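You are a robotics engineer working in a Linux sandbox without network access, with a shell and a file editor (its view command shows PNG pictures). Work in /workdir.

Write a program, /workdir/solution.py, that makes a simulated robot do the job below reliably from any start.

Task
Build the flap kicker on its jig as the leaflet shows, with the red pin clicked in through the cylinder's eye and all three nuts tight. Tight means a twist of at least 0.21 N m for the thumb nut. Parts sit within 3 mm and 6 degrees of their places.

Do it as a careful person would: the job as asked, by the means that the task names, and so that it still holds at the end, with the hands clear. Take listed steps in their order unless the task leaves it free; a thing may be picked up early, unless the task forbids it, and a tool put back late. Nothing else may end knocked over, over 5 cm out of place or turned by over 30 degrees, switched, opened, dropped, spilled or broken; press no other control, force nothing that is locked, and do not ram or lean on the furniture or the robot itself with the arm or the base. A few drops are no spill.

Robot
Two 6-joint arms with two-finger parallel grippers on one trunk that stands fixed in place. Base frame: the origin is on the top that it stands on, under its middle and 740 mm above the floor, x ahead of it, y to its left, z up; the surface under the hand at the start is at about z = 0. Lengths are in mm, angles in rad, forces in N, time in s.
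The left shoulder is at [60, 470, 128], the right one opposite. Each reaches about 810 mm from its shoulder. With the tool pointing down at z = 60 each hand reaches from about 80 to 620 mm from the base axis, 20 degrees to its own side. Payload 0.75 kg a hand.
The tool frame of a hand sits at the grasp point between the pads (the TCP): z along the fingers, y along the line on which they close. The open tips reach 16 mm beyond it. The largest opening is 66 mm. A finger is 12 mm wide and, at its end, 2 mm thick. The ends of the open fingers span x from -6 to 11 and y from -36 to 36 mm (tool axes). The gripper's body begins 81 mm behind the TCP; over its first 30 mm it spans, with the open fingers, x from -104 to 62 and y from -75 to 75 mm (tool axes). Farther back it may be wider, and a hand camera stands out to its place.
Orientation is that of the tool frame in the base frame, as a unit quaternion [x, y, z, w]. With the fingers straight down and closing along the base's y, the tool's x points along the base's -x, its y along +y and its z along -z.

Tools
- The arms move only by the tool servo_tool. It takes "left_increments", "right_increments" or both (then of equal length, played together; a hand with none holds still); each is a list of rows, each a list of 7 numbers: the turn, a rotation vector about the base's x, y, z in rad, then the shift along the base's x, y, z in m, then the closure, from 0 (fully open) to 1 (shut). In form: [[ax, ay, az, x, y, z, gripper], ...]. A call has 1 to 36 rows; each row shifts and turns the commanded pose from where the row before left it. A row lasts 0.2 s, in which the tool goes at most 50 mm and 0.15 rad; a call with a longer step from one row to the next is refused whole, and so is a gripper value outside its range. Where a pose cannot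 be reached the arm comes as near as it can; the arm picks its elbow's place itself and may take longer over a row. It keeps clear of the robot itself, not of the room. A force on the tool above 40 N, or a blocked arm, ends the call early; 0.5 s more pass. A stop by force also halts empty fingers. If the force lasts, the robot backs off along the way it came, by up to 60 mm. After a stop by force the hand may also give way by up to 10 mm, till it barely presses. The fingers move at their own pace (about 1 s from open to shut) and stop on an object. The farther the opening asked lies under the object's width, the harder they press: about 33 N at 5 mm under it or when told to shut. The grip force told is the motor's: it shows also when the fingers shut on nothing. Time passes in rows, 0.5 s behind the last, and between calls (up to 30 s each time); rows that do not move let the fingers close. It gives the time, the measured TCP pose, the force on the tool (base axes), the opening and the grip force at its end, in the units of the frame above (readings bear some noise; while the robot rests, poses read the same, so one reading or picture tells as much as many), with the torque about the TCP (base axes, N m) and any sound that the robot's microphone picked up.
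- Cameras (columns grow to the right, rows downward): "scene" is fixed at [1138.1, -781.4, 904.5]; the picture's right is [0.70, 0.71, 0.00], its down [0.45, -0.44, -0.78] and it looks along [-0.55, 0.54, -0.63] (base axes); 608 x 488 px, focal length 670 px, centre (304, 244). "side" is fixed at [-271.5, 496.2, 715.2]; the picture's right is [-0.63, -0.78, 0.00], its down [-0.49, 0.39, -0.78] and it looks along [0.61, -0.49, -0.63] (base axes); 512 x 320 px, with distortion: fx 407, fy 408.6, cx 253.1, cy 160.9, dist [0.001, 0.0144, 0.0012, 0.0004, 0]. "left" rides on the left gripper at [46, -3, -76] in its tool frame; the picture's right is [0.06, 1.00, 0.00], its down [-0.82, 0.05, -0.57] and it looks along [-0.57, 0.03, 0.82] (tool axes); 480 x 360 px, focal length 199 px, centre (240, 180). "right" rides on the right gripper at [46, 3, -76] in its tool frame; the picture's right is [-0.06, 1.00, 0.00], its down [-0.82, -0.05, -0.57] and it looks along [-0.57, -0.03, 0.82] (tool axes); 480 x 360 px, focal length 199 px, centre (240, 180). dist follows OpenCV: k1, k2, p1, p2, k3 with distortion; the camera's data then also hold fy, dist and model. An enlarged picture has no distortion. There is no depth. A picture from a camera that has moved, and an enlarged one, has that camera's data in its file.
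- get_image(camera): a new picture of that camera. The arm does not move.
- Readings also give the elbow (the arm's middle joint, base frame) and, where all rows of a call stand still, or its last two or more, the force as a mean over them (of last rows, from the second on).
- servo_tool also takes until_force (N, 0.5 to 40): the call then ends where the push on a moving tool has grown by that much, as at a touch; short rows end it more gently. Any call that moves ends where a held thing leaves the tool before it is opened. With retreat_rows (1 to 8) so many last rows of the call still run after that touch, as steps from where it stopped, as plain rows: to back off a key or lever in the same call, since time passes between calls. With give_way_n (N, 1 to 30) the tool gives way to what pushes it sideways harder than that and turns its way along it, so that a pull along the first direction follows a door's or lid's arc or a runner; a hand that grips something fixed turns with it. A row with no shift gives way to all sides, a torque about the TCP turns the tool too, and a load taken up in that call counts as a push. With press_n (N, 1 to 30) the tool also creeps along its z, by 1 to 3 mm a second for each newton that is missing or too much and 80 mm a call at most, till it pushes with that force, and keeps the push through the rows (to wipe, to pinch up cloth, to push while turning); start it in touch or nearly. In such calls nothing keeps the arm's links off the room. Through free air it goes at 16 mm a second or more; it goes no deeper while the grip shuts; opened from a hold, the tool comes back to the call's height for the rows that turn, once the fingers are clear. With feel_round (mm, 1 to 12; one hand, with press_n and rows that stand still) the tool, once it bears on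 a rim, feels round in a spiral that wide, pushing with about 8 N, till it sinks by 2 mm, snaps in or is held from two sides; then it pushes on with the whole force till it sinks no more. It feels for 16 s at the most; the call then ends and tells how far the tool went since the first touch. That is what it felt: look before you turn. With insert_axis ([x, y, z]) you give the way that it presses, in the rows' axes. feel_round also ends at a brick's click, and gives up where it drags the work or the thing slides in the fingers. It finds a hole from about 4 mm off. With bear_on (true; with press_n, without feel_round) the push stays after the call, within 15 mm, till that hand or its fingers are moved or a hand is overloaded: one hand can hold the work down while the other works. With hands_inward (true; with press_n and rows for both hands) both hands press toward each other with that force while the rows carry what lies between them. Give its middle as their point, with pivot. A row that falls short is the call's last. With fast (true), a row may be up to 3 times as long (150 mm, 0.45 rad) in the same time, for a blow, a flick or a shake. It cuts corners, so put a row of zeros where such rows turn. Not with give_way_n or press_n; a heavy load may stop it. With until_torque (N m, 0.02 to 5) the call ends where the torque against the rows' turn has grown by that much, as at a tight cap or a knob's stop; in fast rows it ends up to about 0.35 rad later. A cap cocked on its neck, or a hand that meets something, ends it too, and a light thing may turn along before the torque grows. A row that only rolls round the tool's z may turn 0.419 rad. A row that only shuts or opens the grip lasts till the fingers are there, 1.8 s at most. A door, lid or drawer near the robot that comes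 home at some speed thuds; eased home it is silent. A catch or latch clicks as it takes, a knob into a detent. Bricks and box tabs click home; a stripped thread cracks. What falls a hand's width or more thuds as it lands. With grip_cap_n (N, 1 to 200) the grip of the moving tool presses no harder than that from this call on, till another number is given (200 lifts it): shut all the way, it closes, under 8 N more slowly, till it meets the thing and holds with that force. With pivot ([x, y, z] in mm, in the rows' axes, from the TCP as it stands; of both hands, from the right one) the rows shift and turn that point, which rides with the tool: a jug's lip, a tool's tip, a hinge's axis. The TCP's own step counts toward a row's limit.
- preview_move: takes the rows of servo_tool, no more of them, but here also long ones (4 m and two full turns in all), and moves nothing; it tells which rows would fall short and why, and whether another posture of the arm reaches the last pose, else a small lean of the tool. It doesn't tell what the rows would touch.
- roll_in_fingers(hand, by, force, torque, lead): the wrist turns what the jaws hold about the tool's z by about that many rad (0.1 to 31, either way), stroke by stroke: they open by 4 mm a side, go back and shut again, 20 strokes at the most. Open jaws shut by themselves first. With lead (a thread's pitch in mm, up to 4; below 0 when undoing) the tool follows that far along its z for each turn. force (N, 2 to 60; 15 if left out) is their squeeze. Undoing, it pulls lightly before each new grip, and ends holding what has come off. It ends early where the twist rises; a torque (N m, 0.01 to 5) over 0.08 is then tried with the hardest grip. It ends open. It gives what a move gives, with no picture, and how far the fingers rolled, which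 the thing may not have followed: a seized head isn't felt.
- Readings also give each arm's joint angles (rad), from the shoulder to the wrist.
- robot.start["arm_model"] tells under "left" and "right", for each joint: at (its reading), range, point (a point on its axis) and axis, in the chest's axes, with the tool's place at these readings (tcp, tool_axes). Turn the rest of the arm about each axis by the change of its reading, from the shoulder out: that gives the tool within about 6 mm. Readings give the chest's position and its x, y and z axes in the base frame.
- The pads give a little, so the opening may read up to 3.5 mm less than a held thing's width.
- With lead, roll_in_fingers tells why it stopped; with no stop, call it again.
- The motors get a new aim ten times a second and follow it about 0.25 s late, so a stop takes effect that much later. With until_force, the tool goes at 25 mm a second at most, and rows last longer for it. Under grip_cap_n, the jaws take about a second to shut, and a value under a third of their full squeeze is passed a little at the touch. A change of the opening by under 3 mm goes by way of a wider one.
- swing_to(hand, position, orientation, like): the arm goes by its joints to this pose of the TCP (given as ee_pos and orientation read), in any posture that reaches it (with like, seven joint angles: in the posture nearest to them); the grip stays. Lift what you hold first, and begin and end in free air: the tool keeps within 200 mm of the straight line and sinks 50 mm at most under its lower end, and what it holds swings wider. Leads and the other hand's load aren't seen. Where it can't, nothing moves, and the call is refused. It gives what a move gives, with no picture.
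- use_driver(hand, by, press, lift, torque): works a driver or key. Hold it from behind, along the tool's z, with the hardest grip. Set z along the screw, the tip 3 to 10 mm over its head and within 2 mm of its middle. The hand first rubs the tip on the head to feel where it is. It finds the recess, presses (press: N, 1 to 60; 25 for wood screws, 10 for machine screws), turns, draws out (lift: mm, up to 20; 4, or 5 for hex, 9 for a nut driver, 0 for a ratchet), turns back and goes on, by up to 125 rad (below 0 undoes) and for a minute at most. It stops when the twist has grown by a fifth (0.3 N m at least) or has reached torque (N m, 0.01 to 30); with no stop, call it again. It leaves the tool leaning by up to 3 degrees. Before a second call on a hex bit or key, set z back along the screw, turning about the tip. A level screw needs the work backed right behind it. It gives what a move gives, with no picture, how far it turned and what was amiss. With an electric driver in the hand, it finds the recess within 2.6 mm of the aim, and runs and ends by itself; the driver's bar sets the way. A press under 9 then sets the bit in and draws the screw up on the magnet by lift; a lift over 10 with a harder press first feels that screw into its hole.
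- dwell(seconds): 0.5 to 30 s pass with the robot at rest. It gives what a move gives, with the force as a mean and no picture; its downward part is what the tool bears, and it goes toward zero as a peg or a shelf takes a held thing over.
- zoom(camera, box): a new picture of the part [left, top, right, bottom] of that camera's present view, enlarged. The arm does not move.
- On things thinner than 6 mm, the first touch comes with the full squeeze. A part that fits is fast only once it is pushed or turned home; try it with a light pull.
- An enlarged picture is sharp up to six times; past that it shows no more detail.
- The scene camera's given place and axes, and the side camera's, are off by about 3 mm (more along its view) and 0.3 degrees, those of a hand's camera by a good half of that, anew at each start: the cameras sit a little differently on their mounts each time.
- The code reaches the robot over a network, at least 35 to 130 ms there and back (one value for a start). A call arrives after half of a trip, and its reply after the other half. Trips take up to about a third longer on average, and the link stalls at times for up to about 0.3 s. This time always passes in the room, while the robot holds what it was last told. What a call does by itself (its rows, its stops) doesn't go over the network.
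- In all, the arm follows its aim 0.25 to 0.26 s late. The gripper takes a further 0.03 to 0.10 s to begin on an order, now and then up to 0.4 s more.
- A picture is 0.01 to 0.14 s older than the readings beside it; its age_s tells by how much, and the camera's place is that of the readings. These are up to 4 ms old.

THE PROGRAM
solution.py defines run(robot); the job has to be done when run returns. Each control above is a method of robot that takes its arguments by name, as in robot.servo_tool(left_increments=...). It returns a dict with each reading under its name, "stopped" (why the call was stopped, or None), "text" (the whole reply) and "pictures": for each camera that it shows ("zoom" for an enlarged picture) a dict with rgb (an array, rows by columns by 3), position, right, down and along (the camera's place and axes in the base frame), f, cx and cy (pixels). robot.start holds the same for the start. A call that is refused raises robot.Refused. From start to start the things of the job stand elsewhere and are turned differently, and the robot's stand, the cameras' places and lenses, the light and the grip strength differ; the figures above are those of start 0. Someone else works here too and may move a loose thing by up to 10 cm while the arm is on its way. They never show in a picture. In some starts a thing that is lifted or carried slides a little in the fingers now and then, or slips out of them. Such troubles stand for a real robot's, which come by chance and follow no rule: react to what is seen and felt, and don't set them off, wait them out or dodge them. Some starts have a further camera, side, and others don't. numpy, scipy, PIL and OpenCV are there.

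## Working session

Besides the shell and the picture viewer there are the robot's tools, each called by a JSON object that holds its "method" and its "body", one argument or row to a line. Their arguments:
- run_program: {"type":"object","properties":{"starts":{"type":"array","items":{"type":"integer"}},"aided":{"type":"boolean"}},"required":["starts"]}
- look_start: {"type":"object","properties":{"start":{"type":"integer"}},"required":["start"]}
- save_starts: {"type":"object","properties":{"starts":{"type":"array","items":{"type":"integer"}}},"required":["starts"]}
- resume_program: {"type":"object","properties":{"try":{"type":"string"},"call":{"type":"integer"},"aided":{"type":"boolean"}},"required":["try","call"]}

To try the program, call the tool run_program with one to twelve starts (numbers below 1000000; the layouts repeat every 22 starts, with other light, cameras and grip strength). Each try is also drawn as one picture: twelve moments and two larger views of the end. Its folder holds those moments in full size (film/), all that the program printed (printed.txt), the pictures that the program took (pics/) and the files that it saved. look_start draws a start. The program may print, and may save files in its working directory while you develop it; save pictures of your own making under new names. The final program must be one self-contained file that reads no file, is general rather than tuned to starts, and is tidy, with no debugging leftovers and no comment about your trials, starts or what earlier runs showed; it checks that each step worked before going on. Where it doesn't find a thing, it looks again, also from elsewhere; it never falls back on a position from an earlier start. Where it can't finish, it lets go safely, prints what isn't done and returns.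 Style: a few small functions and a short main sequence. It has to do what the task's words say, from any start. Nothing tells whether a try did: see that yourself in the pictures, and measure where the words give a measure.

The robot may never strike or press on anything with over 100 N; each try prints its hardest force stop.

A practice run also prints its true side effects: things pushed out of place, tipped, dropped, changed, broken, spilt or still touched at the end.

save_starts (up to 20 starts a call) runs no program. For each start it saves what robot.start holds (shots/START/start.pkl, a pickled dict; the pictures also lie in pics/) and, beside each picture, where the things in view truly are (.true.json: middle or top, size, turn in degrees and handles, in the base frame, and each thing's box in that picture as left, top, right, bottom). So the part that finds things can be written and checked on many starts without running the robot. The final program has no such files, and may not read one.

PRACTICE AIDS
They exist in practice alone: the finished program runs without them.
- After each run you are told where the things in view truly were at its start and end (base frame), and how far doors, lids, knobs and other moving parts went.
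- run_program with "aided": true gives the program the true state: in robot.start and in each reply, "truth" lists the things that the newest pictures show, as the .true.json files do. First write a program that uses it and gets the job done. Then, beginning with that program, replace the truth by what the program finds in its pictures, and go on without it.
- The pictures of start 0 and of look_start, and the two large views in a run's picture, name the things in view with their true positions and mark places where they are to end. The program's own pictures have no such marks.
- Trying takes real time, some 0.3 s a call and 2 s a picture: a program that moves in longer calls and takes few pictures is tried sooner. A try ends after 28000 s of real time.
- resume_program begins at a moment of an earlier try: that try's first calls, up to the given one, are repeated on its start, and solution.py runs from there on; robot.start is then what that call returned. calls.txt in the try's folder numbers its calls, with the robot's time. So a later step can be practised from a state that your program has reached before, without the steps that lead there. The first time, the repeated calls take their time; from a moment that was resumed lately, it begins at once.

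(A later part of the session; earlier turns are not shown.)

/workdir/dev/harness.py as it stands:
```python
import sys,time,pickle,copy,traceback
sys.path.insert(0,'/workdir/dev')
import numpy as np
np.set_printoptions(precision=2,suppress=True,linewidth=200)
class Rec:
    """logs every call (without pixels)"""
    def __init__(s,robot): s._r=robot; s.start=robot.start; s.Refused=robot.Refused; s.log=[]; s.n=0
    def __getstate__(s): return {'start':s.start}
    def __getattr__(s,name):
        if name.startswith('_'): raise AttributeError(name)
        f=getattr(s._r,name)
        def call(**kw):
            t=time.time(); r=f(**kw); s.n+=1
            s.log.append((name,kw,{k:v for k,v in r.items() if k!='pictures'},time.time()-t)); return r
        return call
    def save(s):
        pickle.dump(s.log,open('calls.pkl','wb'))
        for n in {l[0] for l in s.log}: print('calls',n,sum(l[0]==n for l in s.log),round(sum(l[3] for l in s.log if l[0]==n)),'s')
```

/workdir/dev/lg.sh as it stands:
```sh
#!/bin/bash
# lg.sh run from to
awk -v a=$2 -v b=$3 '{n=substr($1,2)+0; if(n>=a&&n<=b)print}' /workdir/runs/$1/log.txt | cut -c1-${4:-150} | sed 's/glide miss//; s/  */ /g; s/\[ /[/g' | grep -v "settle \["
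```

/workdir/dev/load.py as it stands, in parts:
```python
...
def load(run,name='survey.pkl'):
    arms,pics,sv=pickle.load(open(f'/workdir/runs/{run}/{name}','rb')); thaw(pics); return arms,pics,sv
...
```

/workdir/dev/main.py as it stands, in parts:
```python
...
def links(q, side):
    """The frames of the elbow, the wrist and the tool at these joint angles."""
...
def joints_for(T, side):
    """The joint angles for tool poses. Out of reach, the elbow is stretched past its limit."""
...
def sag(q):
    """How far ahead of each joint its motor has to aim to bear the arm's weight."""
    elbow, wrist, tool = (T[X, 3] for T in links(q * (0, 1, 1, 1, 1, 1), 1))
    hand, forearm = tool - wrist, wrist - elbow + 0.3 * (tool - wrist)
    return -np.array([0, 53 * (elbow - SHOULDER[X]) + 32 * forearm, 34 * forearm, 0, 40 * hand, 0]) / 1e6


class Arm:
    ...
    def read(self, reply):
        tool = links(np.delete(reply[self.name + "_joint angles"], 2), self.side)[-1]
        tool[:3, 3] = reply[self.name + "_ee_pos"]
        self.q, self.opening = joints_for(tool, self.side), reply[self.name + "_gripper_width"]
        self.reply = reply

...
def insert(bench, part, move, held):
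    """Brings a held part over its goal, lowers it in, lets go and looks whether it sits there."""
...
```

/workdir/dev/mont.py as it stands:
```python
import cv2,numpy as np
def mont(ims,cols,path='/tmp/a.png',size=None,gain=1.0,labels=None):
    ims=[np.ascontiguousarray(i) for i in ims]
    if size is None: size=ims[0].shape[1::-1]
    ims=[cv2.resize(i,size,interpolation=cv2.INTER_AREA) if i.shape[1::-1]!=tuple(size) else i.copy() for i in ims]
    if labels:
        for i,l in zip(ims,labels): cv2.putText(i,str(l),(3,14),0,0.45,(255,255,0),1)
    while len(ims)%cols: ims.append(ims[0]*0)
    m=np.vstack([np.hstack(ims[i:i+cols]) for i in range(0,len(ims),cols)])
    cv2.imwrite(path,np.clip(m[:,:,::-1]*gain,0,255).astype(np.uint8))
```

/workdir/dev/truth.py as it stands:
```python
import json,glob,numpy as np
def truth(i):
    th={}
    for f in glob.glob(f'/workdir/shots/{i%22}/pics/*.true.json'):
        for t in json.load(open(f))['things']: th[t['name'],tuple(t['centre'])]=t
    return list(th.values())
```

{"method": "run_program", "body": {
  "starts": [0,1,2,3]
}}

```text
start 0: the program ran to its end; ended at 683 s after 403 calls; force stops 0; side effects: none; picture: runs/020_start0/film.png
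truly, at the start (base frame, mm): spacer sleeve middle [448.0, -145.0, 13.0], turned 173.0 degrees; spacer sleeve middle [135.0, -118.0, 13.0], turned -51.0 degrees; pivot bush middle [495.0, -140.0, 20.0], turned 172.0 degrees; flap finger middle [128.0, -6.0, 13.0], turned -96.0 degrees; nose roller middle [146.0, -204.0, 12.0], turned 41.0 degrees; air cylinder middle [514.0, -401.0, 18.0], turned 169.0 degrees; cheek plate middle [291.0, 195.0, 22.0], turned 4.0 degrees; lock pin middle [502.0, 240.0, 7.0], turned -80.0 degrees; thumb nut middle [511.0, 24.0, 9.0], turned 174.0 degrees; thumb nut middle [398.0, 325.0, 9.0], turned -69.0 degrees; thumb nut middle [315.0, 300.0, 9.0], turned -60.0 degrees; plywood rest middle [290.0, 198.0, 9.0], turned -86.0 degrees; pin block middle [250.0, 335.0, 17.0], turned -90.0 degrees; leaflet middle [681.0, -7.0, 133.0], turned -89.0 degrees
truly, at the end (base frame, mm): spacer sleeve middle [266.0, -78.0, 43.0], turned -125.0 degrees; spacer sleeve middle [288.0, 26.0, 43.0], turned -66.0 degrees; pivot bush middle [307.0, 72.0, 43.0], turned -142.0 degrees; flap finger middle [256.0, -135.0, 43.0], turned -70.0 degrees; nose roller middle [300.0, -176.0, 42.0], turned 10.0 degrees; air cylinder middle [337.0, -57.0, 47.0], turned -28.0 degrees; cheek plate middle [282.0, -50.0, 60.0], turned -90.0 degrees; lock pin middle [268.0, -20.0, 49.0], turned 106.0 degrees; thumb nut middle [511.0, 24.0, 9.0], turned 174.0 degrees; thumb nut middle [287.0, 26.0, 72.0], turned -140.0 degrees; thumb nut middle [315.0, 300.0, 9.0], turned -60.0 degrees; plywood rest middle [290.0, 198.0, 9.0], turned -86.0 degrees; pin block middle [250.0, 335.0, 17.0], turned -90.0 degrees; leaflet middle [681.0, -7.0, 133.0], turned -89.0 degrees
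the flap finger slipped out: trying again
is PIN else tighten(bench, part) if part.kind is NUT else True
                                                                ~~~~~~~^^^^^^^^^^^^^
  File "/workdir/dev/main.py", line 1457, in tighten
    regrip(arm, shift(z=max(0, height - 1.1 * stroke)) @ tool, -0.8)
    ~~~~~~^^^^^^^^^^^^^^^^^^^^^^^^^^^^^^^^^^^^^^^^^^^^^^^^^^^^^^^^^^
  File "/workdir/dev/main.py", line 1443, in regrip
    raise Trouble("the fingers did not close on the nut")
main.Trouble: the fingers did not close on the nut

calls 403 t 682.8

start 1: the program ran to its end; ended at 764 s after 431 calls; force stops 0; side effects: none; picture: runs/020_start1/film.png
truly, at the start (base frame, mm): spacer sleeve middle [237.0, -518.0, 13.0], turned -155.0 degrees; spacer sleeve middle [277.0, -392.0, 13.0], turned -18.0 degrees; pivot bush middle [102.0, -145.0, 20.0], turned -73.0 degrees; flap finger middle [416.0, -137.0, 13.0], turned -3.0 degrees; nose roller middle [162.0, -242.0, 12.0], turned -23.0 degrees; air cylinder middle [379.0, -374.0, 18.0], turned 67.0 degrees; cheek plate middle [307.0, 147.0, 22.0], turned -13.0 degrees; lock pin middle [419.0, 314.0, 7.0], turned 158.0 degrees; thumb nut middle [527.0, 226.0, 9.0], turned -133.0 degrees; thumb nut middle [123.0, -14.0, 9.0], turned 49.0 degrees; thumb nut middle [9.0, 292.0, 9.0], turned 20.0 degrees; plywood rest middle [307.0, 150.0, 9.0], turned -103.0 degrees; pin block middle [200.0, 285.0, 17.0], turned -90.0 degrees; leaflet middle [604.0, -31.0, 133.0], turned -88.0 degrees
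truly, at the end (base frame, mm): spacer sleeve middle [238.0, -24.0, 43.0], turned -69.0 degrees; spacer sleeve middle [215.0, -128.0, 43.0], turned 25.0 degrees; pivot bush middle [257.0, 22.0, 43.0], turned -88.0 degrees; flap finger middle [206.0, -185.0, 43.0], turned -71.0 degrees; nose roller middle [251.0, -225.0, 42.0], turned 23.0 degrees; air cylinder middle [287.0, -106.0, 47.0], turned -28.0 degrees; cheek plate middle [232.0, -101.0, 60.0], turned -90.0 degrees; lock pin middle [218.0, -70.0, 50.0], turned -31.0 degrees; thumb nut middle [527.0, 226.0, 9.0], turned -133.0 degrees; thumb nut middle [237.0, -24.0, 72.0], turned -3.0 degrees; thumb nut middle [9.0, 292.0, 9.0], turned 20.0 degrees; plywood rest middle [307.0, 150.0, 9.0], turned -103.0 degrees; pin block middle [200.0, 285.0, 17.0], turned -90.0 degrees; leaflet middle [604.0, -31.0, 133.0], turned -88.0 degrees
the right arm was stopped: stopped in row 2 (right hand): the held thing left the tool; the commanded pose is now the measured one: trying again
the nut is not where it was: trying again
the nut is not where it was: trying again
the fingers did not close on the nut: trying again
the fingers did not close on the nut: trying again
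the fingers did not close on the nut: trying again
the nut is not where it was: trying again
le "/workdir/dev/main.py", line 1460, in tighten
    twist(arm, angle, 0.1)
    ~~~~~^^^^^^^^^^^^^^^^^
  File "/workdir/dev/main.py", line 1427, in twist
    arm.send(aims, **options)
    ~~~~~~~~^^^^^^^^^^^^^^^^^
  File "/workdir/dev/main.py", line 460, in send
    raise Trouble(f"the {self.name} arm was stopped: {reply['stopped'] or 'out of reach'}")
main.Trouble: the right arm was stopped: stopped in row 4 (right hand): the held thing left the tool; the commanded pose is now the measured one

calls 431 t 763.8

start 2: the program ran to its end; ended at 769 s after 413 calls; force stops 0; side effects: none; picture: runs/020_start2/film.png
truly, at the start (base frame, mm): spacer sleeve middle [382.0, -291.0, 13.0], turned 121.0 degrees; spacer sleeve middle [196.0, -478.0, 13.0], turned -4.0 degrees; pivot bush middle [450.0, -157.0, 20.0], turned 83.0 degrees; flap finger middle [194.0, -257.0, 13.0], turned -8.0 degrees; nose roller middle [210.0, -104.0, 12.0], turned 32.0 degrees; air cylinder middle [367.0, -416.0, 18.0], turned -111.0 degrees; cheek plate middle [276.0, 221.0, 22.0], turned 2.0 degrees; lock pin middle [310.0, 414.0, 7.0], turned 3.0 degrees; thumb nut middle [85.0, 70.0, 9.0], turned 142.0 degrees; thumb nut middle [497.0, 384.0, 9.0], turned -30.0 degrees; thumb nut middle [524.0, 295.0, 9.0], turned -15.0 degrees; plywood rest middle [276.0, 224.0, 9.0], turned -88.0 degrees; pin block middle [250.0, 335.0, 17.0], turned -90.0 degrees; leaflet middle [629.0, 7.0, 133.0], turned -87.0 degrees
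truly, at the end (base frame, mm): spacer sleeve middle [288.0, 26.0, 43.0], turned 98.0 degrees; spacer sleeve middle [265.0, -78.0, 43.0], turned 62.0 degrees; pivot bush middle [307.0, 72.0, 43.0], turned 129.0 degrees; flap finger middle [256.0, -135.0, 43.0], turned -71.0 degrees; nose roller middle [301.0, -175.0, 42.0], turned 93.0 degrees; air cylinder middle [336.0, -57.0, 47.0], turned -28.0 degrees; cheek plate middle [282.0, -51.0, 60.0], turned -90.0 degrees; lock pin middle [268.0, -20.0, 50.0], turned 69.0 degrees; thumb nut middle [85.0, 70.0, 9.0], turned 142.0 degrees; thumb nut middle [287.0, 26.0, 72.0], turned -113.0 degrees; thumb nut middle [265.0, -78.0, 72.0], turned -63.0 degrees; pin block middle [250.0, 335.0, 17.0], turned -90.0 degrees; plywood rest middle [276.0, 224.0, 9.0], turned -88.0 degrees; leaflet middle [629.0, 7.0, 133.0], turned -87.0 degrees
[0.39, 0.13, 0.2, 0.39]
le "/workdir/dev/main.py", line 1460, in tighten
    twist(arm, angle, 0.1)
    ~~~~~^^^^^^^^^^^^^^^^^
  File "/workdir/dev/main.py", line 1427, in twist
    arm.send(aims, **options)
    ~~~~~~~~^^^^^^^^^^^^^^^^^
  File "/workdir/dev/main.py", line 460, in send
    raise Trouble(f"the {self.name} arm was stopped: {reply['stopped'] or 'out of reach'}")
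main.Trouble: the right arm was stopped: stopped in row 4 (right hand): the held thing left the tool; the commanded pose is now the measured one

calls 413 t 769.1

start 3: the program ran to its end; ended at 833 s after 484 calls; force stops 0; side effects: none; picture: runs/020_start3/film.png
truly, at the start (base frame, mm): spacer sleeve middle [146.0, 21.0, 13.0], turned -172.0 degrees; spacer sleeve middle [58.0, -276.0, 13.0], turned 93.0 degrees; pivot bush middle [181.0, -73.0, 20.0], turned 18.0 degrees; flap finger middle [142.0, 105.0, 13.0], turned -104.0 degrees; nose roller middle [181.0, -288.0, 12.0], turned -143.0 degrees; air cylinder middle [373.0, -212.0, 18.0], turned -90.0 degrees; cheek plate middle [386.0, 273.0, 22.0], turned 0.0 degrees; lock pin middle [319.0, 444.0, 7.0], turned 152.0 degrees; thumb nut middle [107.0, 189.0, 9.0], turned -151.0 degrees; thumb nut middle [206.0, 178.0, 9.0], turned -29.0 degrees; thumb nut middle [483.0, 142.0, 9.0], turned 161.0 degrees; plywood rest middle [386.0, 276.0, 9.0], turned -90.0 degrees; leaflet middle [651.0, -22.0, 133.0], turned -83.0 degrees; pin block middle [250.0, 435.0, 17.0], turned -90.0 degrees
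truly, at the end (base frame, mm): spacer sleeve middle [265.0, 22.0, 43.0], turned -172.0 degrees; spacer sleeve middle [287.0, 126.0, 43.0], turned -134.0 degrees; pivot bush middle [308.0, 172.0, 43.0], turned -28.0 degrees; flap finger middle [256.0, -35.0, 43.0], turned -71.0 degrees; nose roller middle [300.0, -76.0, 42.0], turned -143.0 degrees; air cylinder middle [337.0, 44.0, 47.0], turned -28.0 degrees; cheek plate middle [282.0, 50.0, 60.0], turned -90.0 degrees; lock pin middle [268.0, 80.0, 49.0], turned 53.0 degrees; thumb nut middle [265.0, 22.0, 72.0], turned -163.0 degrees; thumb nut middle [287.0, 126.0, 72.0], turned 55.0 degrees; thumb nut middle [300.0, -76.0, 72.0], turned 96.0 degrees; pin block middle [250.0, 435.0, 17.0], turned -90.0 degrees; plywood rest middle [386.0, 276.0, 9.0], turned -90.0 degrees
[0.5, 0.52, 0.13, -0.07]
[0.23, 0.35, 0.64, 0.32]
[0.53, 0.54, 0.14, 0.01]
not done: []
calls 484 t 833.5
```

```bash
cd /workdir; grep -h CHECKPOINT runs/020_start0/log.txt | tr '\n' ' '; echo; dev/lg.sh 020_start0 355 403; echo; dev/lg.sh 020_start1 395 431
```

```text
[46 t98] CHECKPOINT 0 [69 t162] CHECKPOINT 1 [95 t196] CHECKPOINT 2 [121 t230] CHECKPOINT 3 [147 t262] CHECKPOINT 4 [184 t322] CHECKPOINT 5 [243 t415] CHECKPOINT 6 [294 t492] CHECKPOINT 7 [335 t559] CHECKPOINT 8 
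[355 t590] grip 66 -> 65.6 0.0
[356 t590] see_seated found 0.92 rot [0.01 0.02 -0. ] xyz [0.12 -0.54 -1.54]
[356 t590] SEATED True
[358 t592] see_assembly found 0.81 rot [-0.09 0.02 0.01] xyz [-0.62 -0.3 -0.25]
[359 t593] grip 40 -> 39.6 0.0
[360 t595] approach [1.4 -0.5 3.3] z 117.0 F [1. -1. 2.]
[361 t596] approach [-0.4 0.6 -0.3] z 100.4 F [2. -2. 2.]
[362 t598] approach [-0.2 0.2 -0.3] z 91.4 F [0. -1. 2.]
[363 t599] grip 40 -> 39.6 0.1
[366 t603] grip 0 -> 27.8 32.7
[367 t604] tighten [0. 2. -0.7] z 89.0 F [-3. 8. 1.]
[369 t609] grip 40 -> 39.9 0.1
[372 t615] grip 0 -> 28.4 32.1
[373 t616] tighten [0.6 -0.6 0.5] z 89.0 F [4. -7. 2.]
[375 t621] grip 40 -> 39.9 0.0
[378 t626] grip 0 -> 28.0 33.2
[380 t632] grip 40 -> 40.0 0.1
[383 t638] grip 0 -> 27.6 32.8
[385 t644] grip 40 -> 40.1 0.2
[388 t650] grip 0 -> 27.5 33.0
[390 t656] grip 40 -> 40.1 0.0
[393 t662] grip 0 -> 27.3 32.8
[395 t668] grip 40 -> 40.2 0.1
[398 t674] grip 0 -> 27.6 33.1
[399 t677] reply {'stopped': 'stopped in row 12 (left hand): the torque grew by the amount asked; the commanded pose is now the measured one', 'stoppe
[399 t677] TROUBLE the left arm was stopped: stopped in row 12 (left hand): the torque grew by the amount asked; the commanded pose is now the measure
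[400 t678] grip 40 -> 39.7 0.1
[403 t683] grip 0 -> 0.1 25.5
[403 t683] TROUBLE the fingers did not close on the nut

[396 t691] grip 0 -> 27.6 33.0
[397 t692] tighten [-0.3 -0.1 2. ] z 91.4 F [1. 1. 9.]
[399 t697] grip 40 -> 39.8 0.1
[402 t703] grip 0 -> 28.1 32.7
[404 t708] grip 40 -> 40.0 0.0
[407 t714] grip 0 -> 28.1 32.9
[409 t720] grip 40 -> 40.2 0.2
[412 t726] grip 0 -> 27.9 33.2
[414 t731] grip 40 -> 40.0 0.1
[417 t737] grip 0 -> 28.0 33.4
[419 t742] grip 40 -> 40.4 0.0
[422 t748] grip 0 -> 27.2 32.7
[423 t752] reply {'stopped': 'stopped in row 14 (right hand): the torque grew by the amount asked; the commanded pose is now the measured one', 'stopp
[423 t752] TROUBLE the right arm was stopped: stopped in row 14 (right hand): the torque grew by the amount asked; the commanded pose is now the measu
[424 t753] grip 40 -> 40.3 0.0
[427 t757] grip 0 -> 27.2 33.2
[431 t764] reply {'stopped': 'stopped in row 4 (right hand): the held thing left the tool; the commanded pose is now the measured one', 'stopped in ro
[431 t764] TROUBLE the right arm was stopped: stopped in row 4 (right hand): the held thing left the tool; the commanded pose is now the measured one
```

```bash
cd /workdir; cat > dev/t_tw.py <<'E'
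exec(open('/workdir/dev/load.py').read())
run,a,b=sys.argv[1],int(sys.argv[2]),int(sys.argv[3])
L=pickle.load(open(f'/workdir/runs/{run}/calls.pkl','rb'))
off=int(sys.argv[4]) if len(sys.argv)>4 else 0
for k,(n,kw,r,t) in enumerate(L,1+off):
    if a<=k<=b and n=='servo_tool':
        h='left' if 'left_increments' in kw else 'right'
        R=np.array(kw[h+'_increments'])
        print(k,f"t{r['t']:.0f}",h[0],len(R),f'rz {R[:,2].sum():.2f} g{R[-1,6]:.1f}','q5',r[h+'_joint angles'][6],'w',r[h+'_gripper_width'],r[h+'_grasp_force'],'pos',r[h+'_ee_pos'],'F',np.round(r[h+'_contact_force']),'Tz',r[h+'_ft_torque'][2],(r['stopped'] or '')[:70],r.get('heard',''))
E
python dev/t_tw.py 020_start3 345 386
```

```text
345 t584 l 2 rz 0.00 g1.0 q5 0.096 w 27.3 33.5 pos [268.0, 23.4, 92.9] F [ 2. -3.  7.] Tz -0.01  
346 t585 l 3 rz -0.00 g0.4 q5 0.096 w 39.4 0.0 pos [266.8, 25.4, 89.1] F [-2.  4.  1.] Tz -0.09  
347 t587 l 6 rz -0.00 g0.4 q5 0.101 w 39.4 0.1 pos [267.4, 24.3, 142.7] F [-1.  0. -3.] Tz 0.07  
348 t589 l 3 rz 0.00 g0.0 q5 0.101 w 65.9 0.1 pos [268.2, 24.6, 143.6] F [-0. -0. -3.] Tz 0.06  
350 t591 l 4 rz -0.01 g0.0 q5 0.103 w 65.9 0.1 pos [266.2, 26.4, 141.4] F [  6. -10.   2.] Tz -0.04  
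352 t593 l 3 rz 0.00 g0.4 q5 0.103 w 39.9 0.0 pos [266.1, 26.3, 141.4] F [ 4. -9.  1.] Tz -0.07  
353 t594 l 4 rz -0.01 g0.4 q5 0.099 w 39.9 0.0 pos [265.8, 24.7, 116.7] F [ 1. -2.  3.] Tz 0.06  
354 t596 l 5 rz 0.01 g0.4 q5 0.099 w 39.9 0.1 pos [265.3, 26.3, 101.3] F [ 2. -1.  3.] Tz -0.05  
355 t597 l 3 rz 0.00 g0.4 q5 0.099 w 39.9 0.1 pos [265.6, 25.5, 92.8] F [ 1. -1.  3.] Tz -0.01  
356 t598 l 3 rz 0.00 g0.4 q5 0.099 w 39.9 0.1 pos [265.2, 26.3, 91.6] F [ 1. -2.  2.] Tz 0.01  
357 t600 l 7 rz 2.74 g0.4 q5 2.841 w 39.9 0.1 pos [264.5, 27.3, 89.2] F [ 1. -1.  2.] Tz -0.12  
358 t601 l 1 rz 0.01 g0.4 q5 2.852 w 39.9 0.1 pos [264.9, 27.2, 89.1] F [0. 2. 0.] Tz -0.09  
359 t602 l 3 rz -0.00 g1.0 q5 2.852 w 27.9 32.8 pos [265.9, 26.9, 88.9] F [-2.  6.  1.] Tz -0.04  
360 t603 l 1 rz -0.01 g1.0 q5 2.852 w 27.9 33.1 pos [265.9, 26.9, 88.9] F [-3.  8.  1.] Tz 0.12  
361 t607 l 15 rz -5.69 g1.0 q5 -2.838 w 27.9 32.8 pos [266.0, 27.0, 88.2] F [ 0.  2. -0.] Tz 0.08  
362 t608 l 3 rz 0.00 g0.4 q5 -2.843 w 39.7 0.0 pos [265.9, 26.9, 88.2] F [-0.  0. -0.] Tz 0.09  
363 t612 l 15 rz 5.70 g0.4 q5 2.838 w 39.7 0.0 pos [265.5, 26.7, 88.2] F [-2.  4. -2.] Tz -0.08  
364 t612 l 1 rz 0.01 g0.4 q5 2.852 w 39.7 0.1 pos [265.3, 26.1, 91.7] F [ 2. -4. -2.] Tz -0.11  
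365 t614 l 3 rz -0.00 g1.0 q5 2.852 w 27.2 32.8 pos [266.0, 26.3, 92.0] F [ 3. -5. -0.] Tz -0.06  
366 t614 l 1 rz 0.00 g1.0 q5 2.854 w 27.2 33.1 pos [266.1, 26.3, 92.0] F [ 3. -5.  9.] Tz 0.0  
367 t618 l 15 rz -5.70 g1.0 q5 -2.841 w 27.1 33.3 pos [266.3, 26.4, 90.4] F [ 3. -2.  6.] Tz 0.14  
368 t620 l 3 rz -0.00 g0.4 q5 -2.841 w 40.2 0.1 pos [266.3, 26.6, 90.0] F [ 1. -0.  3.] Tz 0.04  
369 t623 l 15 rz 5.70 g0.4 q5 2.84 w 40.2 0.0 pos [265.4, 27.9, 88.1] F [-0.  2.  0.] Tz -0.09  
370 t624 l 1 rz 0.00 g0.4 q5 2.85 w 40.2 0.1 pos [265.2, 27.5, 88.3] F [-0.  3. -0.] Tz -0.06  
371 t625 l 3 rz -0.00 g1.0 q5 2.854 w 27.1 32.4 pos [265.9, 27.4, 88.0] F [-0.  4. -1.] Tz -0.1  
372 t630 l 15 rz -5.70 g1.0 q5 -2.833 w 27.1 32.8 pos [265.5, 27.1, 86.8] F [-1.  5. -0.] Tz 0.13  
373 t632 l 3 rz -0.00 g0.4 q5 -2.836 w 40.4 0.1 pos [265.6, 27.0, 86.8] F [ 1. -2.  1.] Tz 0.0  
374 t635 l 15 rz 5.70 g0.4 q5 2.841 w 40.4 0.0 pos [265.0, 27.6, 87.0] F [-2.  7. -1.] Tz -0.1  
375 t636 l 1 rz 0.00 g0.4 q5 2.852 w 40.4 0.1 pos [265.0, 26.6, 88.6] F [ 2. -2. -2.] Tz -0.06  
376 t637 l 3 rz -0.00 g1.0 q5 2.859 w 27.4 33.0 pos [266.0, 26.2, 89.8] F [ 5. -7.  0.] Tz -0.1  
377 t642 l 15 rz -5.70 g1.0 q5 -2.826 w 27.4 33.1 pos [266.5, 26.7, 88.6] F [ 1. -1. -3.] Tz 0.16  
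378 t643 l 3 rz -0.00 g0.4 q5 -2.834 w 40.4 0.1 pos [265.4, 26.6, 89.3] F [ 1. -0. -3.] Tz 0.08  
379 t647 l 15 rz 5.69 g0.4 q5 2.848 w 40.4 0.2 pos [265.0, 26.6, 90.8] F [-2.  3. -3.] Tz -0.05  
380 t648 l 1 rz 0.01 g0.4 q5 2.855 w 40.4 0.1 pos [266.2, 25.8, 89.2] F [ 1. -2.  3.] Tz -0.1  
381 t649 l 3 rz 0.00 g1.0 q5 2.855 w 28.1 33.2 pos [265.9, 27.3, 86.8] F [-3.  5.  0.] Tz -0.05  
382 t652 l 15 rz -5.70 g1.0 q5 -2.833 w 28.1 33.1 pos [265.7, 27.3, 86.0] F [-2.  2.  0.] Tz 0.13  
383 t654 l 3 rz 0.00 g0.4 q5 -2.838 w 40.0 0.2 pos [266.2, 27.8, 85.9] F [-1.  2.  0.] Tz 0.08  
384 t657 l 15 rz 5.70 g0.4 q5 2.847 w 40.0 0.1 pos [266.5, 28.4, 85.5] F [-3.  4.  0.] Tz -0.07  
385 t658 l 1 rz -0.01 g0.4 q5 2.859 w 40.0 0.0 pos [266.5, 28.1, 85.3] F [-4.  9. -1.] Tz -0.05  
386 t660 l 3 rz 0.00 g1.0 q5 2.859 w 27.9 32.9 pos [265.9, 27.9, 85.5] F [-2. 10. -0.] Tz -0.07  
```

```bash
cd /workdir; python dev/t_tw.py 020_start3 387 408 | cut -c1-150; echo; python dev/t_tw.py 020_start0 398 403| cut -c1-150;  echo; python dev/t_tw.py 020_start1 422 431| cut -c1-150; echo;  python dev/t_tw.py 020_start2 404 413| cut -c1-150
```

```text
387 t664 l 15 rz -5.70 g1.0 q5 -2.829 w 27.9 32.6 pos [265.1, 27.5, 84.6] F [-3.  8.  0.] Tz 0.13  
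388 t665 l 3 rz 0.00 g0.4 q5 -2.834 w 40.2 0.2 pos [265.7, 26.5, 84.4] F [-2.  5. -2.] Tz 0.1  
389 t669 l 15 rz 5.70 g0.4 q5 2.847 w 40.2 0.1 pos [265.3, 25.2, 84.8] F [-0.  0.  0.] Tz -0.04  
390 t670 l 1 rz 0.01 g0.4 q5 2.857 w 40.2 0.0 pos [265.3, 25.6, 85.5] F [ 3. -8. -1.] Tz -0.08  
391 t671 l 3 rz 0.00 g1.0 q5 2.857 w 27.9 33.4 pos [266.1, 25.7, 85.8] F [  4. -10.   0.] Tz -0.08  
392 t674 l 15 rz -5.69 g1.0 q5 -1.347 w 26.6 33.1 pos [269.9, 29.8, 85.2] F [ 2. -1.  2.] Tz -0.31 stopped in row 12 (left hand): the torque grew by t
393 t675 l 3 rz 0.00 g0.4 q5 -1.339 w 40.1 0.1 pos [269.9, 29.6, 85.2] F [ 1. -1.  0.] Tz -0.11  
394 t677 l 6 rz 2.14 g0.4 q5 0.822 w 40.1 0.1 pos [268.3, 30.6, 86.9] F [-5. 10. -1.] Tz -0.08  
395 t678 l 1 rz -0.02 g0.4 q5 0.827 w 40.1 0.0 pos [267.8, 27.6, 92.7] F [ 0. -1. -3.] Tz 0.01  
396 t679 l 3 rz -0.00 g1.0 q5 0.826 w 27.4 32.9 pos [267.3, 25.9, 93.2] F [ 0. -3. -1.] Tz 0.14  
397 t681 l 5 rz -0.49 g1.0 q5 0.354 w 27.9 33.1 pos [268.5, 23.8, 93.2] F [  5. -10.   0.] Tz 0.23  
398 t682 l 5 rz -0.40 g1.0 q5 -0.047 w 28.0 32.4 pos [267.4, 22.5, 94.0] F [ 3. -9. -0.] Tz 0.35  
399 t684 l 5 rz -0.40 g1.0 q5 -0.443 w 27.4 33.0 pos [265.7, 20.4, 94.2] F [  4. -15.   1.] Tz 0.64  
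400 t686 l 4 rz -0.30 g1.0 q5 -0.763 w 27.2 32.5 pos [262.1, 17.1, 94.6] F [  3. -13.  -0.] Tz 0.32  
401 t688 l 3 rz -0.00 g0.4 q5 -0.764 w 38.9 0.0 pos [262.0, 16.8, 94.6] F [ 1. -2.  2.] Tz 0.03  
402 t689 l 6 rz -0.00 g0.4 q5 -0.763 w 38.9 0.1 pos [263.6, 14.8, 156.1] F [-0.  1. -4.] Tz -0.12  
403 t691 l 3 rz -0.00 g0.0 q5 -0.763 w 66.2 0.1 pos [263.5, 14.4, 159.6] F [ 2. -6. -1.] Tz -0.06  
406 t696 l 14 rz 1.15 g0.0 q5 -0.159 w 66.2 0.0 pos [476.5, 153.0, 74.0] F [ 1. -1.  2.] Tz -0.1  
408 t698 l 4 rz -0.00 g0.3 q5 -0.157 w 43.2 0.0 pos [481.5, 149.6, 43.8] F [ 0. -1.  2.] Tz -0.08  

398 t674 l 3 rz 0.00 g1.0 q5 2.848 w 27.6 33.1 pos [281.7, 23.8, 87.5] F [-0.  2.  2.] Tz -0.02  
399 t677 l 15 rz -5.69 g1.0 q5 -1.246 w 26.9 32.8 pos [284.9, 28.0, 86.8] F [ 3. -1.  6.] Tz -0.31 stopped in row 12 (left hand): the torque grew by t
400 t678 l 3 rz 0.00 g0.4 q5 -1.237 w 39.7 0.1 pos [284.1, 26.7, 87.1] F [-2.  3. -0.] Tz -0.09  
401 t680 l 6 rz 2.04 g0.4 q5 0.834 w 39.7 0.1 pos [283.3, 27.9, 88.7] F [-4.  8. -1.] Tz -0.06  
402 t681 l 1 rz -0.00 g0.4 q5 0.841 w 39.7 0.1 pos [284.0, 20.9, 98.5] F [-1.  3. -4.] Tz -0.11  
403 t683 l 3 rz 0.00 g1.0 q5 0.843 w 0.1 25.5 pos [281.4, 18.4, 99.9] F [-1.  2. -3.] Tz -0.08  

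422 t748 r 3 rz 0.00 g1.0 q5 -2.855 w 27.2 32.7 pos [233.4, -20.0, 87.1] F [-4. -8.  0.] Tz 0.03  
423 t752 r 15 rz -5.69 g1.0 q5 1.59 w 27.0 33.4 pos [229.1, -18.3, 86.4] F [-4. -2. -3.] Tz -0.29 stopped in row 14 (right hand): the torque grew by t
424 t753 r 3 rz 0.00 g0.4 q5 1.581 w 40.3 0.0 pos [230.6, -18.7, 86.2] F [-0.  1. -1.] Tz -0.09  
425 t755 r 6 rz 2.39 g0.4 q5 -0.82 w 40.3 0.1 pos [230.1, -20.4, 88.1] F [-3. -7.  0.] Tz -0.05  
426 t756 r 1 rz -0.01 g0.4 q5 -0.827 w 40.3 0.0 pos [233.3, -19.6, 92.4] F [-1.  1. -3.] Tz -0.02  
427 t757 r 3 rz -0.00 g1.0 q5 -0.824 w 27.2 33.2 pos [233.7, -19.5, 93.8] F [-1.  1. -0.] Tz 0.1  
428 t759 r 5 rz -0.49 g1.0 q5 -0.351 w 27.6 32.7 pos [233.6, -22.6, 93.7] F [-1. -3. -0.] Tz 0.27  
429 t760 r 5 rz -0.40 g1.0 q5 0.051 w 25.2 33.2 pos [230.1, -26.7, 94.0] F [-4. -8.  4.] Tz 0.26  
430 t762 r 5 rz -0.40 g1.0 q5 0.452 w 19.1 33.1 pos [224.1, -27.9, 94.4] F [ -7. -11.   4.] Tz 0.33  
431 t764 r 4 rz -0.30 g1.0 q5 0.731 w 0.2 24.5 pos [217.8, -27.6, 94.1] F [-0.  2. -0.] Tz -0.02 stopped in row 4 (right hand): the held thing left th

404 t753 r 3 rz -0.00 g1.0 q5 -2.852 w 28.3 23.5 pos [262.3, -64.7, 85.3] F [3. 6. 0.] Tz 0.0  
405 t757 r 15 rz -5.67 g1.0 q5 2.325 w 27.5 22.9 pos [262.2, -64.0, 84.2] F [0. 4. 3.] Tz -0.27 stopped in row 15 (right hand): the torque grew by the
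406 t758 r 3 rz -0.00 g0.4 q5 2.32 w 40.6 0.0 pos [262.4, -65.3, 84.6] F [-2. -2.  0.] Tz -0.04  
407 t761 r 8 rz 3.11 g0.4 q5 -0.803 w 40.6 0.1 pos [263.2, -66.9, 86.5] F [-3. -6. -1.] Tz -0.08  
408 t761 r 1 rz -0.01 g0.4 q5 -0.815 w 40.6 0.1 pos [263.5, -66.1, 89.4] F [ 0.  0. -4.] Tz -0.02  
409 t763 r 3 rz 0.00 g1.0 q5 -0.815 w 27.5 22.4 pos [263.3, -65.7, 90.8] F [ 1.  2. -1.] Tz 0.06  
410 t764 r 5 rz -0.49 g1.0 q5 -0.344 w 26.7 23.0 pos [262.7, -70.1, 90.8] F [-1. -4. -0.] Tz 0.45  
411 t766 r 5 rz -0.40 g1.0 q5 0.061 w 18.1 23.0 pos [257.4, -75.6, 89.7] F [ -7. -14.   4.] Tz 0.25  
412 t768 r 5 rz -0.40 g1.0 q5 0.456 w 6.6 23.2 pos [251.3, -75.2, 89.6] F [ -8. -12.   7.] Tz 0.23  
413 t769 r 4 rz -0.30 g1.0 q5 0.604 w 0.1 16.0 pos [247.8, -73.0, 90.0] F [-2. -3. -0.] Tz -0.08 stopped in row 4 (right hand): the held thing left th
```

```bash
cd /workdir; grep -h "CHECKPOINT\|TROUBLE\|FIND\|MOVE" runs/020_start1/log.txt | cut -c1-130; grep -n "held thing" runs/020_start1/log.txt | head -1 | cut -c1-30
```

```text
[48 t108] CHECKPOINT 0
[48 t108] MOVE bush right w 34 tilt 0 0 [-103.  -44.    0.] [ 52. 122.  23.] True
[69 t174] CHECKPOINT 1
[69 t174] MOVE sleeve right w 19 tilt 5 5 [  30. -419.    0.] [32. 76. 30.] True
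[95 t213] CHECKPOINT 2
[95 t213] MOVE sleeve right w 19 tilt 5 5 [  72. -293.    0.] [ 10. -28.  30.] True
[121 t249] CHECKPOINT 3
[121 t249] MOVE roller right w 36 tilt 5 5 [ -43. -143.    0.] [  45. -126.   30.] True
[147 t285] CHECKPOINT 4
[147 t285] MOVE flap finger right w 7.7 tilt 0 0 [212. -10.   0.] [ 27. -76.  30.] True
[168 t316] CHECKPOINT 5
[168 t316] MOVE cylinder right w 26 tilt 0 0 [ 144. -345.    0.] [13. 30. 29.] True
[191 t354] CHECKPOINT 6
[191 t354] MOVE top plate left w 57 tilt 10 10 [ 96. 222.  18.] [ 0.  0. 56.] True
[218 t396] CHECKPOINT 7
[218 t396] MOVE pin left w 18 tilt 43 40 [215. 430.   9.] [13. 30. 84.] True
[261 t469] CHECKPOINT 8
[261 t469] MOVE nut right w 29.4 tilt 0 0 [-81.  87.   0.] [32. 76. 72.] True
[269 t483] TROUBLE the right arm was stopped: stopped in row 2 (right hand): the held thing left the tool; the commanded pose is n
[278 t490] FIND (array([ 14., 222.,  32.]), array([-1.,  0.,  0.]))
[278 t490] MOVE nut left w 29.4 tilt 50 40 [ 14. 222.  32.] [32. 76. 72.] True
[282 t508] TROUBLE the nut is not where it was
[291 t517] FIND (array([-43., 138.,  25.]), array([-0.99,  0.  ,  0.12]))
[291 t517] MOVE nut left w 29.4 tilt 23 60 [-43. 138.  25.] [32. 76. 72.] True
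[293 t528] TROUBLE the nut is not where it was
[302 t535] FIND (array([-40., 107.,  28.]), array([-1.  ,  0.  , -0.07]))
[302 t535] MOVE nut left w 29.4 tilt 45 60 [-40. 107.  28.] [32. 76. 72.] True
[309 t558] TROUBLE the fingers did not close on the nut
[318 t566] FIND (array([-43., 106.,  26.]), array([-1.,  0.,  0.]))
[318 t566] MOVE nut left w 29.4 tilt 29 65 [-43. 106.  26.] [32. 76. 72.] True
[324 t580] TROUBLE the fingers did not close on the nut
[335 t594] FIND (array([ 32., -78.,  76.]), array([-0.98,  0.11,  0.16]))
[335 t594] MOVE nut right w 29.4 tilt 22 60 [ 32. -78.  76.] [32. 76. 72.] True
[341 t609] TROUBLE the fingers did not close on the nut
[350 t616] FIND (array([-31.,  42.,  82.]), array([-0.99,  0.  , -0.17]))
[350 t616] MOVE nut right w 29.4 tilt 45 55 [-31.  42.  82.] [32. 76. 72.] True
[352 t628] TROUBLE the nut is not where it was
[361 t636] FIND (array([-85.,  81.,  -0.]), array([ 0., -0.,  1.]))
[361 t636] MOVE nut right w 29.4 tilt 0 0 [-85.  81.  -0.] [32. 76. 72.] True
[423 t752] TROUBLE the right arm was stopped: stopped in row 14 (right hand): the torque grew by the amount asked; the commanded p
[431 t764] TROUBLE the right arm was stopped: stopped in row 4 (right hand): the held thing left the tool; the commanded pose is n
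216:[269 t483] reply {'stopped
```

```bash
cd /workdir; dev/lg.sh 020_start1 261 282; ls runs/020_start1/ | grep -i "find\|v026\|v027"; cat dev/mont.py | head -30
```

```text
[261 t469] see_seated found 0.87 rot [-0.33 0.15 -0. ] xyz [-0.54 -0.07 2.19]
[261 t469] SEATED True
[261 t469] CHECKPOINT 8
[261 t469] MOVE nut right w 29.4 tilt 0 0 [-81. 87. 0.] [32. 76. 72.] True
[263 t474] see_loose found 0.89 rot [-0.01 -0.01 -0. ] xyz [-0.77 -0.03 -0.52]
[264 t476] approach [-0.6 -0.7 0.2] z 45.2 F [-0. 1. 2.]
[265 t478] approach [-0.4 0. -0.1] z 29.9 F [1. 1. 2.]
[266 t479] approach [-0.4 0.2 0.1] z 21.1 F [-0. 2. 2.]
[267 t480] grip 0 -> 27.8 32.9
[269 t483] reply {'stopped': 'stopped in row 2 (right hand): the held thing left the tool; the commanded pose is now the measured one', 'stopped in ro
[269 t483] TROUBLE the right arm was stopped: stopped in row 2 (right hand): the held thing left the tool; the commanded pose is now the measured one
[270 t485] grip 12.0 -> 11.9 0.1
[275 t490] see_loose found 0.85 rot [-0.01 -0. -0. ] xyz [-1.14 0.4 -0.2 ]
[276 t490] see_loose found 0.81 rot [0. -0.01 0.23] xyz [-0.43 4.49 0.01]
[277 t490] see_loose found 0.60 rot [0. -0. 0.94] xyz [-0.77 -1.01 -0.03]
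[277 t490] see_loose found 0.75 rot [-6.5 -0.17 0.39] xyz [0.45 -1.22 -0.95]
[278 t490] see_loose found 0.94 rot [0. 0.01 -0.89] xyz [-0.41 0.48 0.01]
[278 t490] FIND (array([14., 222., 32.]), array([-1., 0., 0.]))
[278 t490] MOVE nut left w 29.4 tilt 50 40 [14. 222. 32.] [32. 76. 72.] True
[282 t508] see_loose found 0.24 rot [-0. -0. 12.29] xyz [-0.84 0.32 -0.02]
[282 t508] see_loose found 0.26 rot [-6.86 0.42 -2.56] xyz [-0.31 -0.07 -0.18]
[282 t508] TROUBLE the nut is not where it was
v0261_see_seated.jpg
v0263_see_loose.jpg
v0274_find.jpg
v0275_see_loose.jpg
v0276_see_loose.jpg
v0277_see_loose.jpg
v0277_see_loose2.jpg
v0278_see_loose.jpg
v0287_find.jpg
v0298_find.jpg
v0314_find.jpg
v0331_find.jpg
v0346_find.jpg
v0357_find.jpg
import cv2,numpy as np
def mont(ims,cols,path='/tmp/a.png',size=None,gain=1.0,labels=None):
    ims=[np.ascontiguousarray(i) for i in ims]
    if size is None: size=ims[0].shape[1::-1]
    ims=[cv2.resize(i,size,interpolation=cv2.INTER_AREA) if i.shape[1::-1]!=tuple(size) else i.copy() for i in ims]
    if labels:
        for i,l in zip(ims,labels): cv2.putText(i,str(l),(3,14),0,0.45,(255,255,0),1)
    while len(ims)%cols: ims.append(ims[0]*0)
    m=np.vstack([np.hstack(ims[i:i+cols]) for i in range(0,len(ims),cols)])
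    cv2.imwrite(path,np.clip(m[:,:,::-1]*gain,0,255).astype(np.uint8))
```

```bash
cd /workdir; cat > dev/m.py <<'E'
import sys,cv2; sys.path.insert(0,'/workdir/dev')
from mont import mont
import glob
# m.py run cols pat1 pat2...
run,cols=sys.argv[1],int(sys.argv[2]); fs=[f for p in sys.argv[3:] for f in sorted(glob.glob(f'/workdir/runs/{run}/{p}'))]
mont([cv2.imread(f)[...,::-1] for f in fs],cols,size=(480,360) if cols<4 else (360,270),labels=[f.split('/')[-1] for f in fs])
E
python dev/m.py 020_start1 3 'v0274*' 'v0275*' 'v0278*' 'v0287*' 'v0282*' 'v0346*'
```

```text
(no output)
```

View /tmp/a.png

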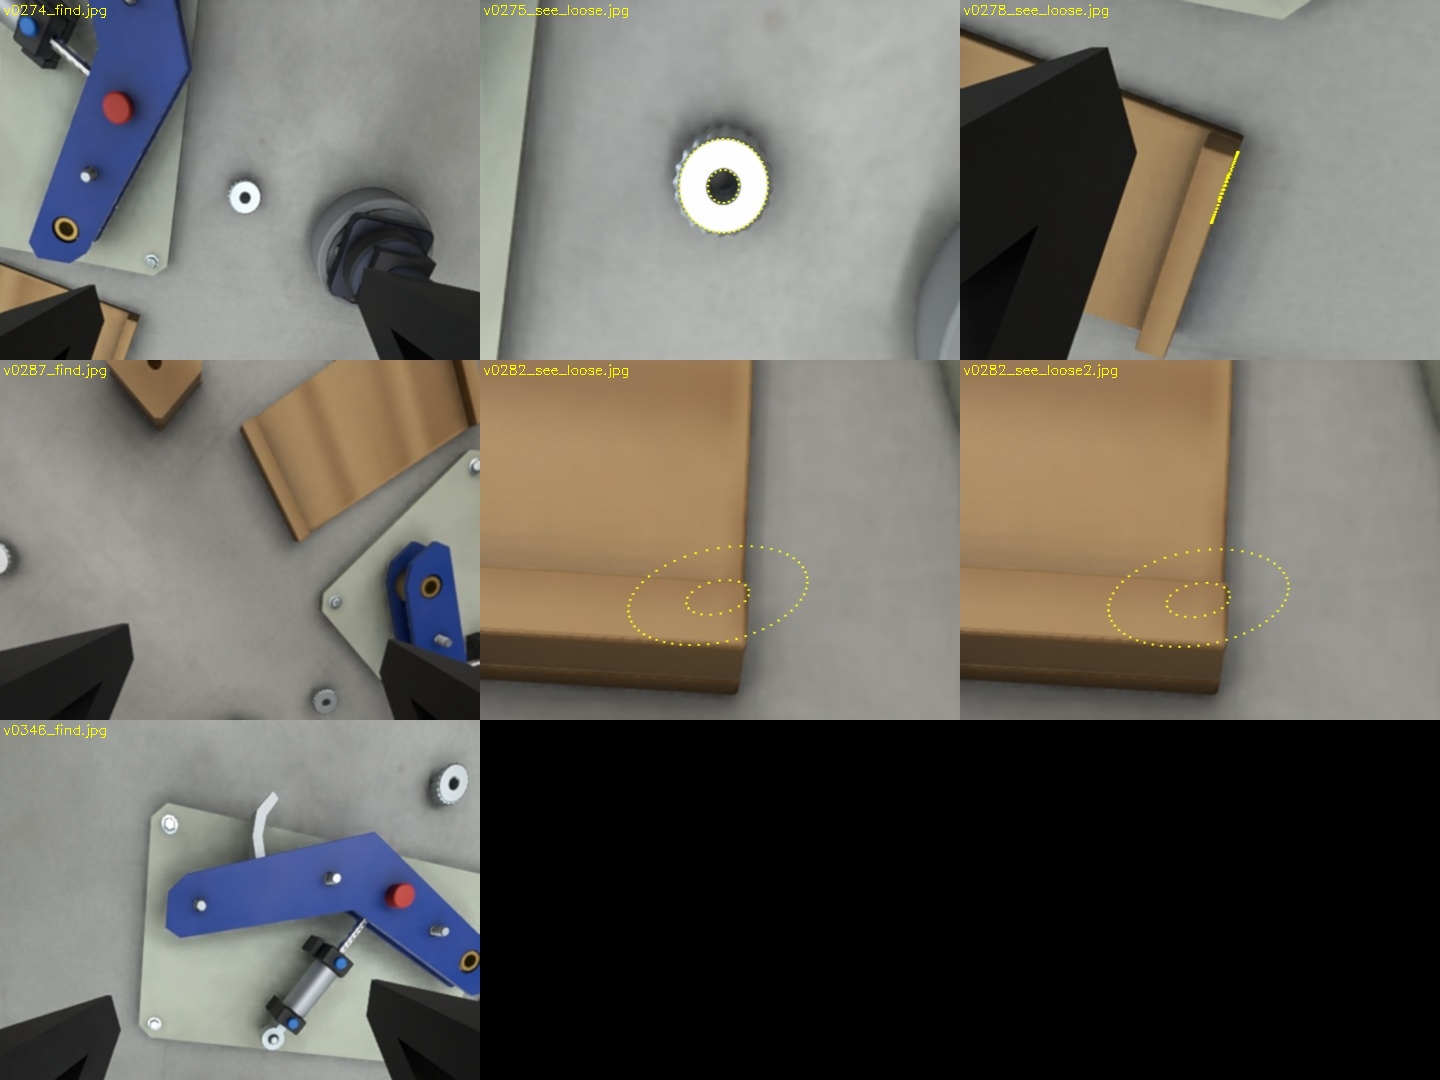

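```bash
cd /workdir; cat > dev/t_stop.py <<'E'
exec(open('/workdir/dev/load.py').read())
for run in sys.argv[1:]:
    L=pickle.load(open(f'/workdir/runs/{run}/calls.pkl','rb'))
    for k,(n,kw,r,t) in enumerate(L):
        if r.get('stopped') and n=='servo_tool':
            h='left' if 'left_increments' in kw else 'right'; side=1 if h=='left' else -1
            print(run,k+1,r['stopped'][30:60])
            def Q(r):
                T=links(np.delete(r[h+'_joint angles'],2),side)[-1]; T[:3,3]=r[h+'_ee_pos']; return joints_for(T,side)
            cmd=links(Q(r),side)[-1]
            for n2,kw2,r2,_ in L[k+1:k+5]:
                if n2!='servo_tool': break
                for row in kw2[h+'_increments']:
                    cmd[:3,:3]=Rotation.from_rotvec(row[:3]).as_matrix()@cmd[:3,:3]; cmd[:3,3]+=np.array(row[3:6])*1000
                print('   aim-q',((joints_for(cmd,side)-Q(r2))*1000).round(),'sag',(sag(Q(r2))*1000).round())
E
python dev/t_stop.py 020_start1 020_start0 020_start3 | head -40
```

```text
020_start1 269  the held thing left the tool;
   aim-q [ 0. -0. -0. -2.  0.  0.] sag [ -0. -18.  -9.  -0.  -0.  -0.]
   aim-q [ -1. -26.  -3.  -0.   0.  -0.] sag [ -0. -18. -10.  -0.  -0.  -0.]
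020_start1 423 : the torque grew by the amoun
   aim-q [ 0. -1.  1.  7. -0.  9.] sag [ -0. -19. -10.  -0.  -0.  -0.]
   aim-q [ 12. -18.  35. -21. -54.  19.] sag [ -0. -19. -10.  -0.   0.  -0.]
   aim-q [ 11. -45.  37. -24. -60.  32.] sag [ -0. -19. -10.  -0.  -0.  -0.]
   aim-q [ 10. -43.  39. -20. -62.  28.] sag [ -0. -19. -10.  -0.  -0.  -0.]
020_start1 431  the held thing left the tool;
020_start0 399  the torque grew by the amount
   aim-q [ -1.   2.  -2.  -5.   7. -10.] sag [ -0. -20. -10.  -0.  -0.  -0.]
   aim-q [-16. -20.  41.  34. -53. -34.] sag [ -0. -20. -10.  -0.   0.  -0.]
   aim-q [-15. -53.  65.  37. -71. -43.] sag [ -0. -20. -10.  -0.  -0.  -0.]
   aim-q [-21. -52.  68.  34. -68. -43.] sag [ -0. -20. -10.  -0.  -0.  -0.]
020_start3 317  the torque grew by the amount
   aim-q [ -0.   1.  -1.  -9.   0. -17.] sag [ -0. -16.  -9.  -0.   0.  -0.]
   aim-q [-22.  -9.  13.  24. -30. -33.] sag [ -0. -16.  -9.  -0.   0.  -0.]
   aim-q [-17. -33.  16.  32. -36. -52.] sag [ -0. -16.  -9.  -0.   0.  -0.]
   aim-q [-17. -31.  17.  28. -35. -52.] sag [ -0. -16.  -9.  -0.   0.  -0.]
020_start3 392  the torque grew by the amount
   aim-q [-0. -1.  1. -0. -0. -8.] sag [ -0. -20. -10.  -0.   0.  -0.]
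   aim-q [-14. -21.  41.  29. -58. -22.] sag [ -0. -20. -10.  -0.   0.  -0.]
   aim-q [-13. -44.  36.  30. -56. -40.] sag [ -0. -20. -10.  -0.   0.  -0.]
   aim-q [-14. -45.  39.  26. -53. -38.] sag [ -0. -20. -10.  -0.   0.  -0.]
020_start3 469 : the torque grew by the amoun
   aim-q [ 2.  1. -0.  5. -0. 12.] sag [ -0. -18. -10.  -0.   0.  -0.]
   aim-q [ 14. -18.  31. -21. -53.  22.] sag [ -0. -19. -10.  -0.   0.  -0.]
   aim-q [ 14. -44.  34. -21. -59.  33.] sag [ -0. -19. -10.  -0.   0.  -0.]
   aim-q [ 14. -41.  36. -23. -58.  35.] sag [ -0. -19. -10.  -0.   0.  -0.]
```

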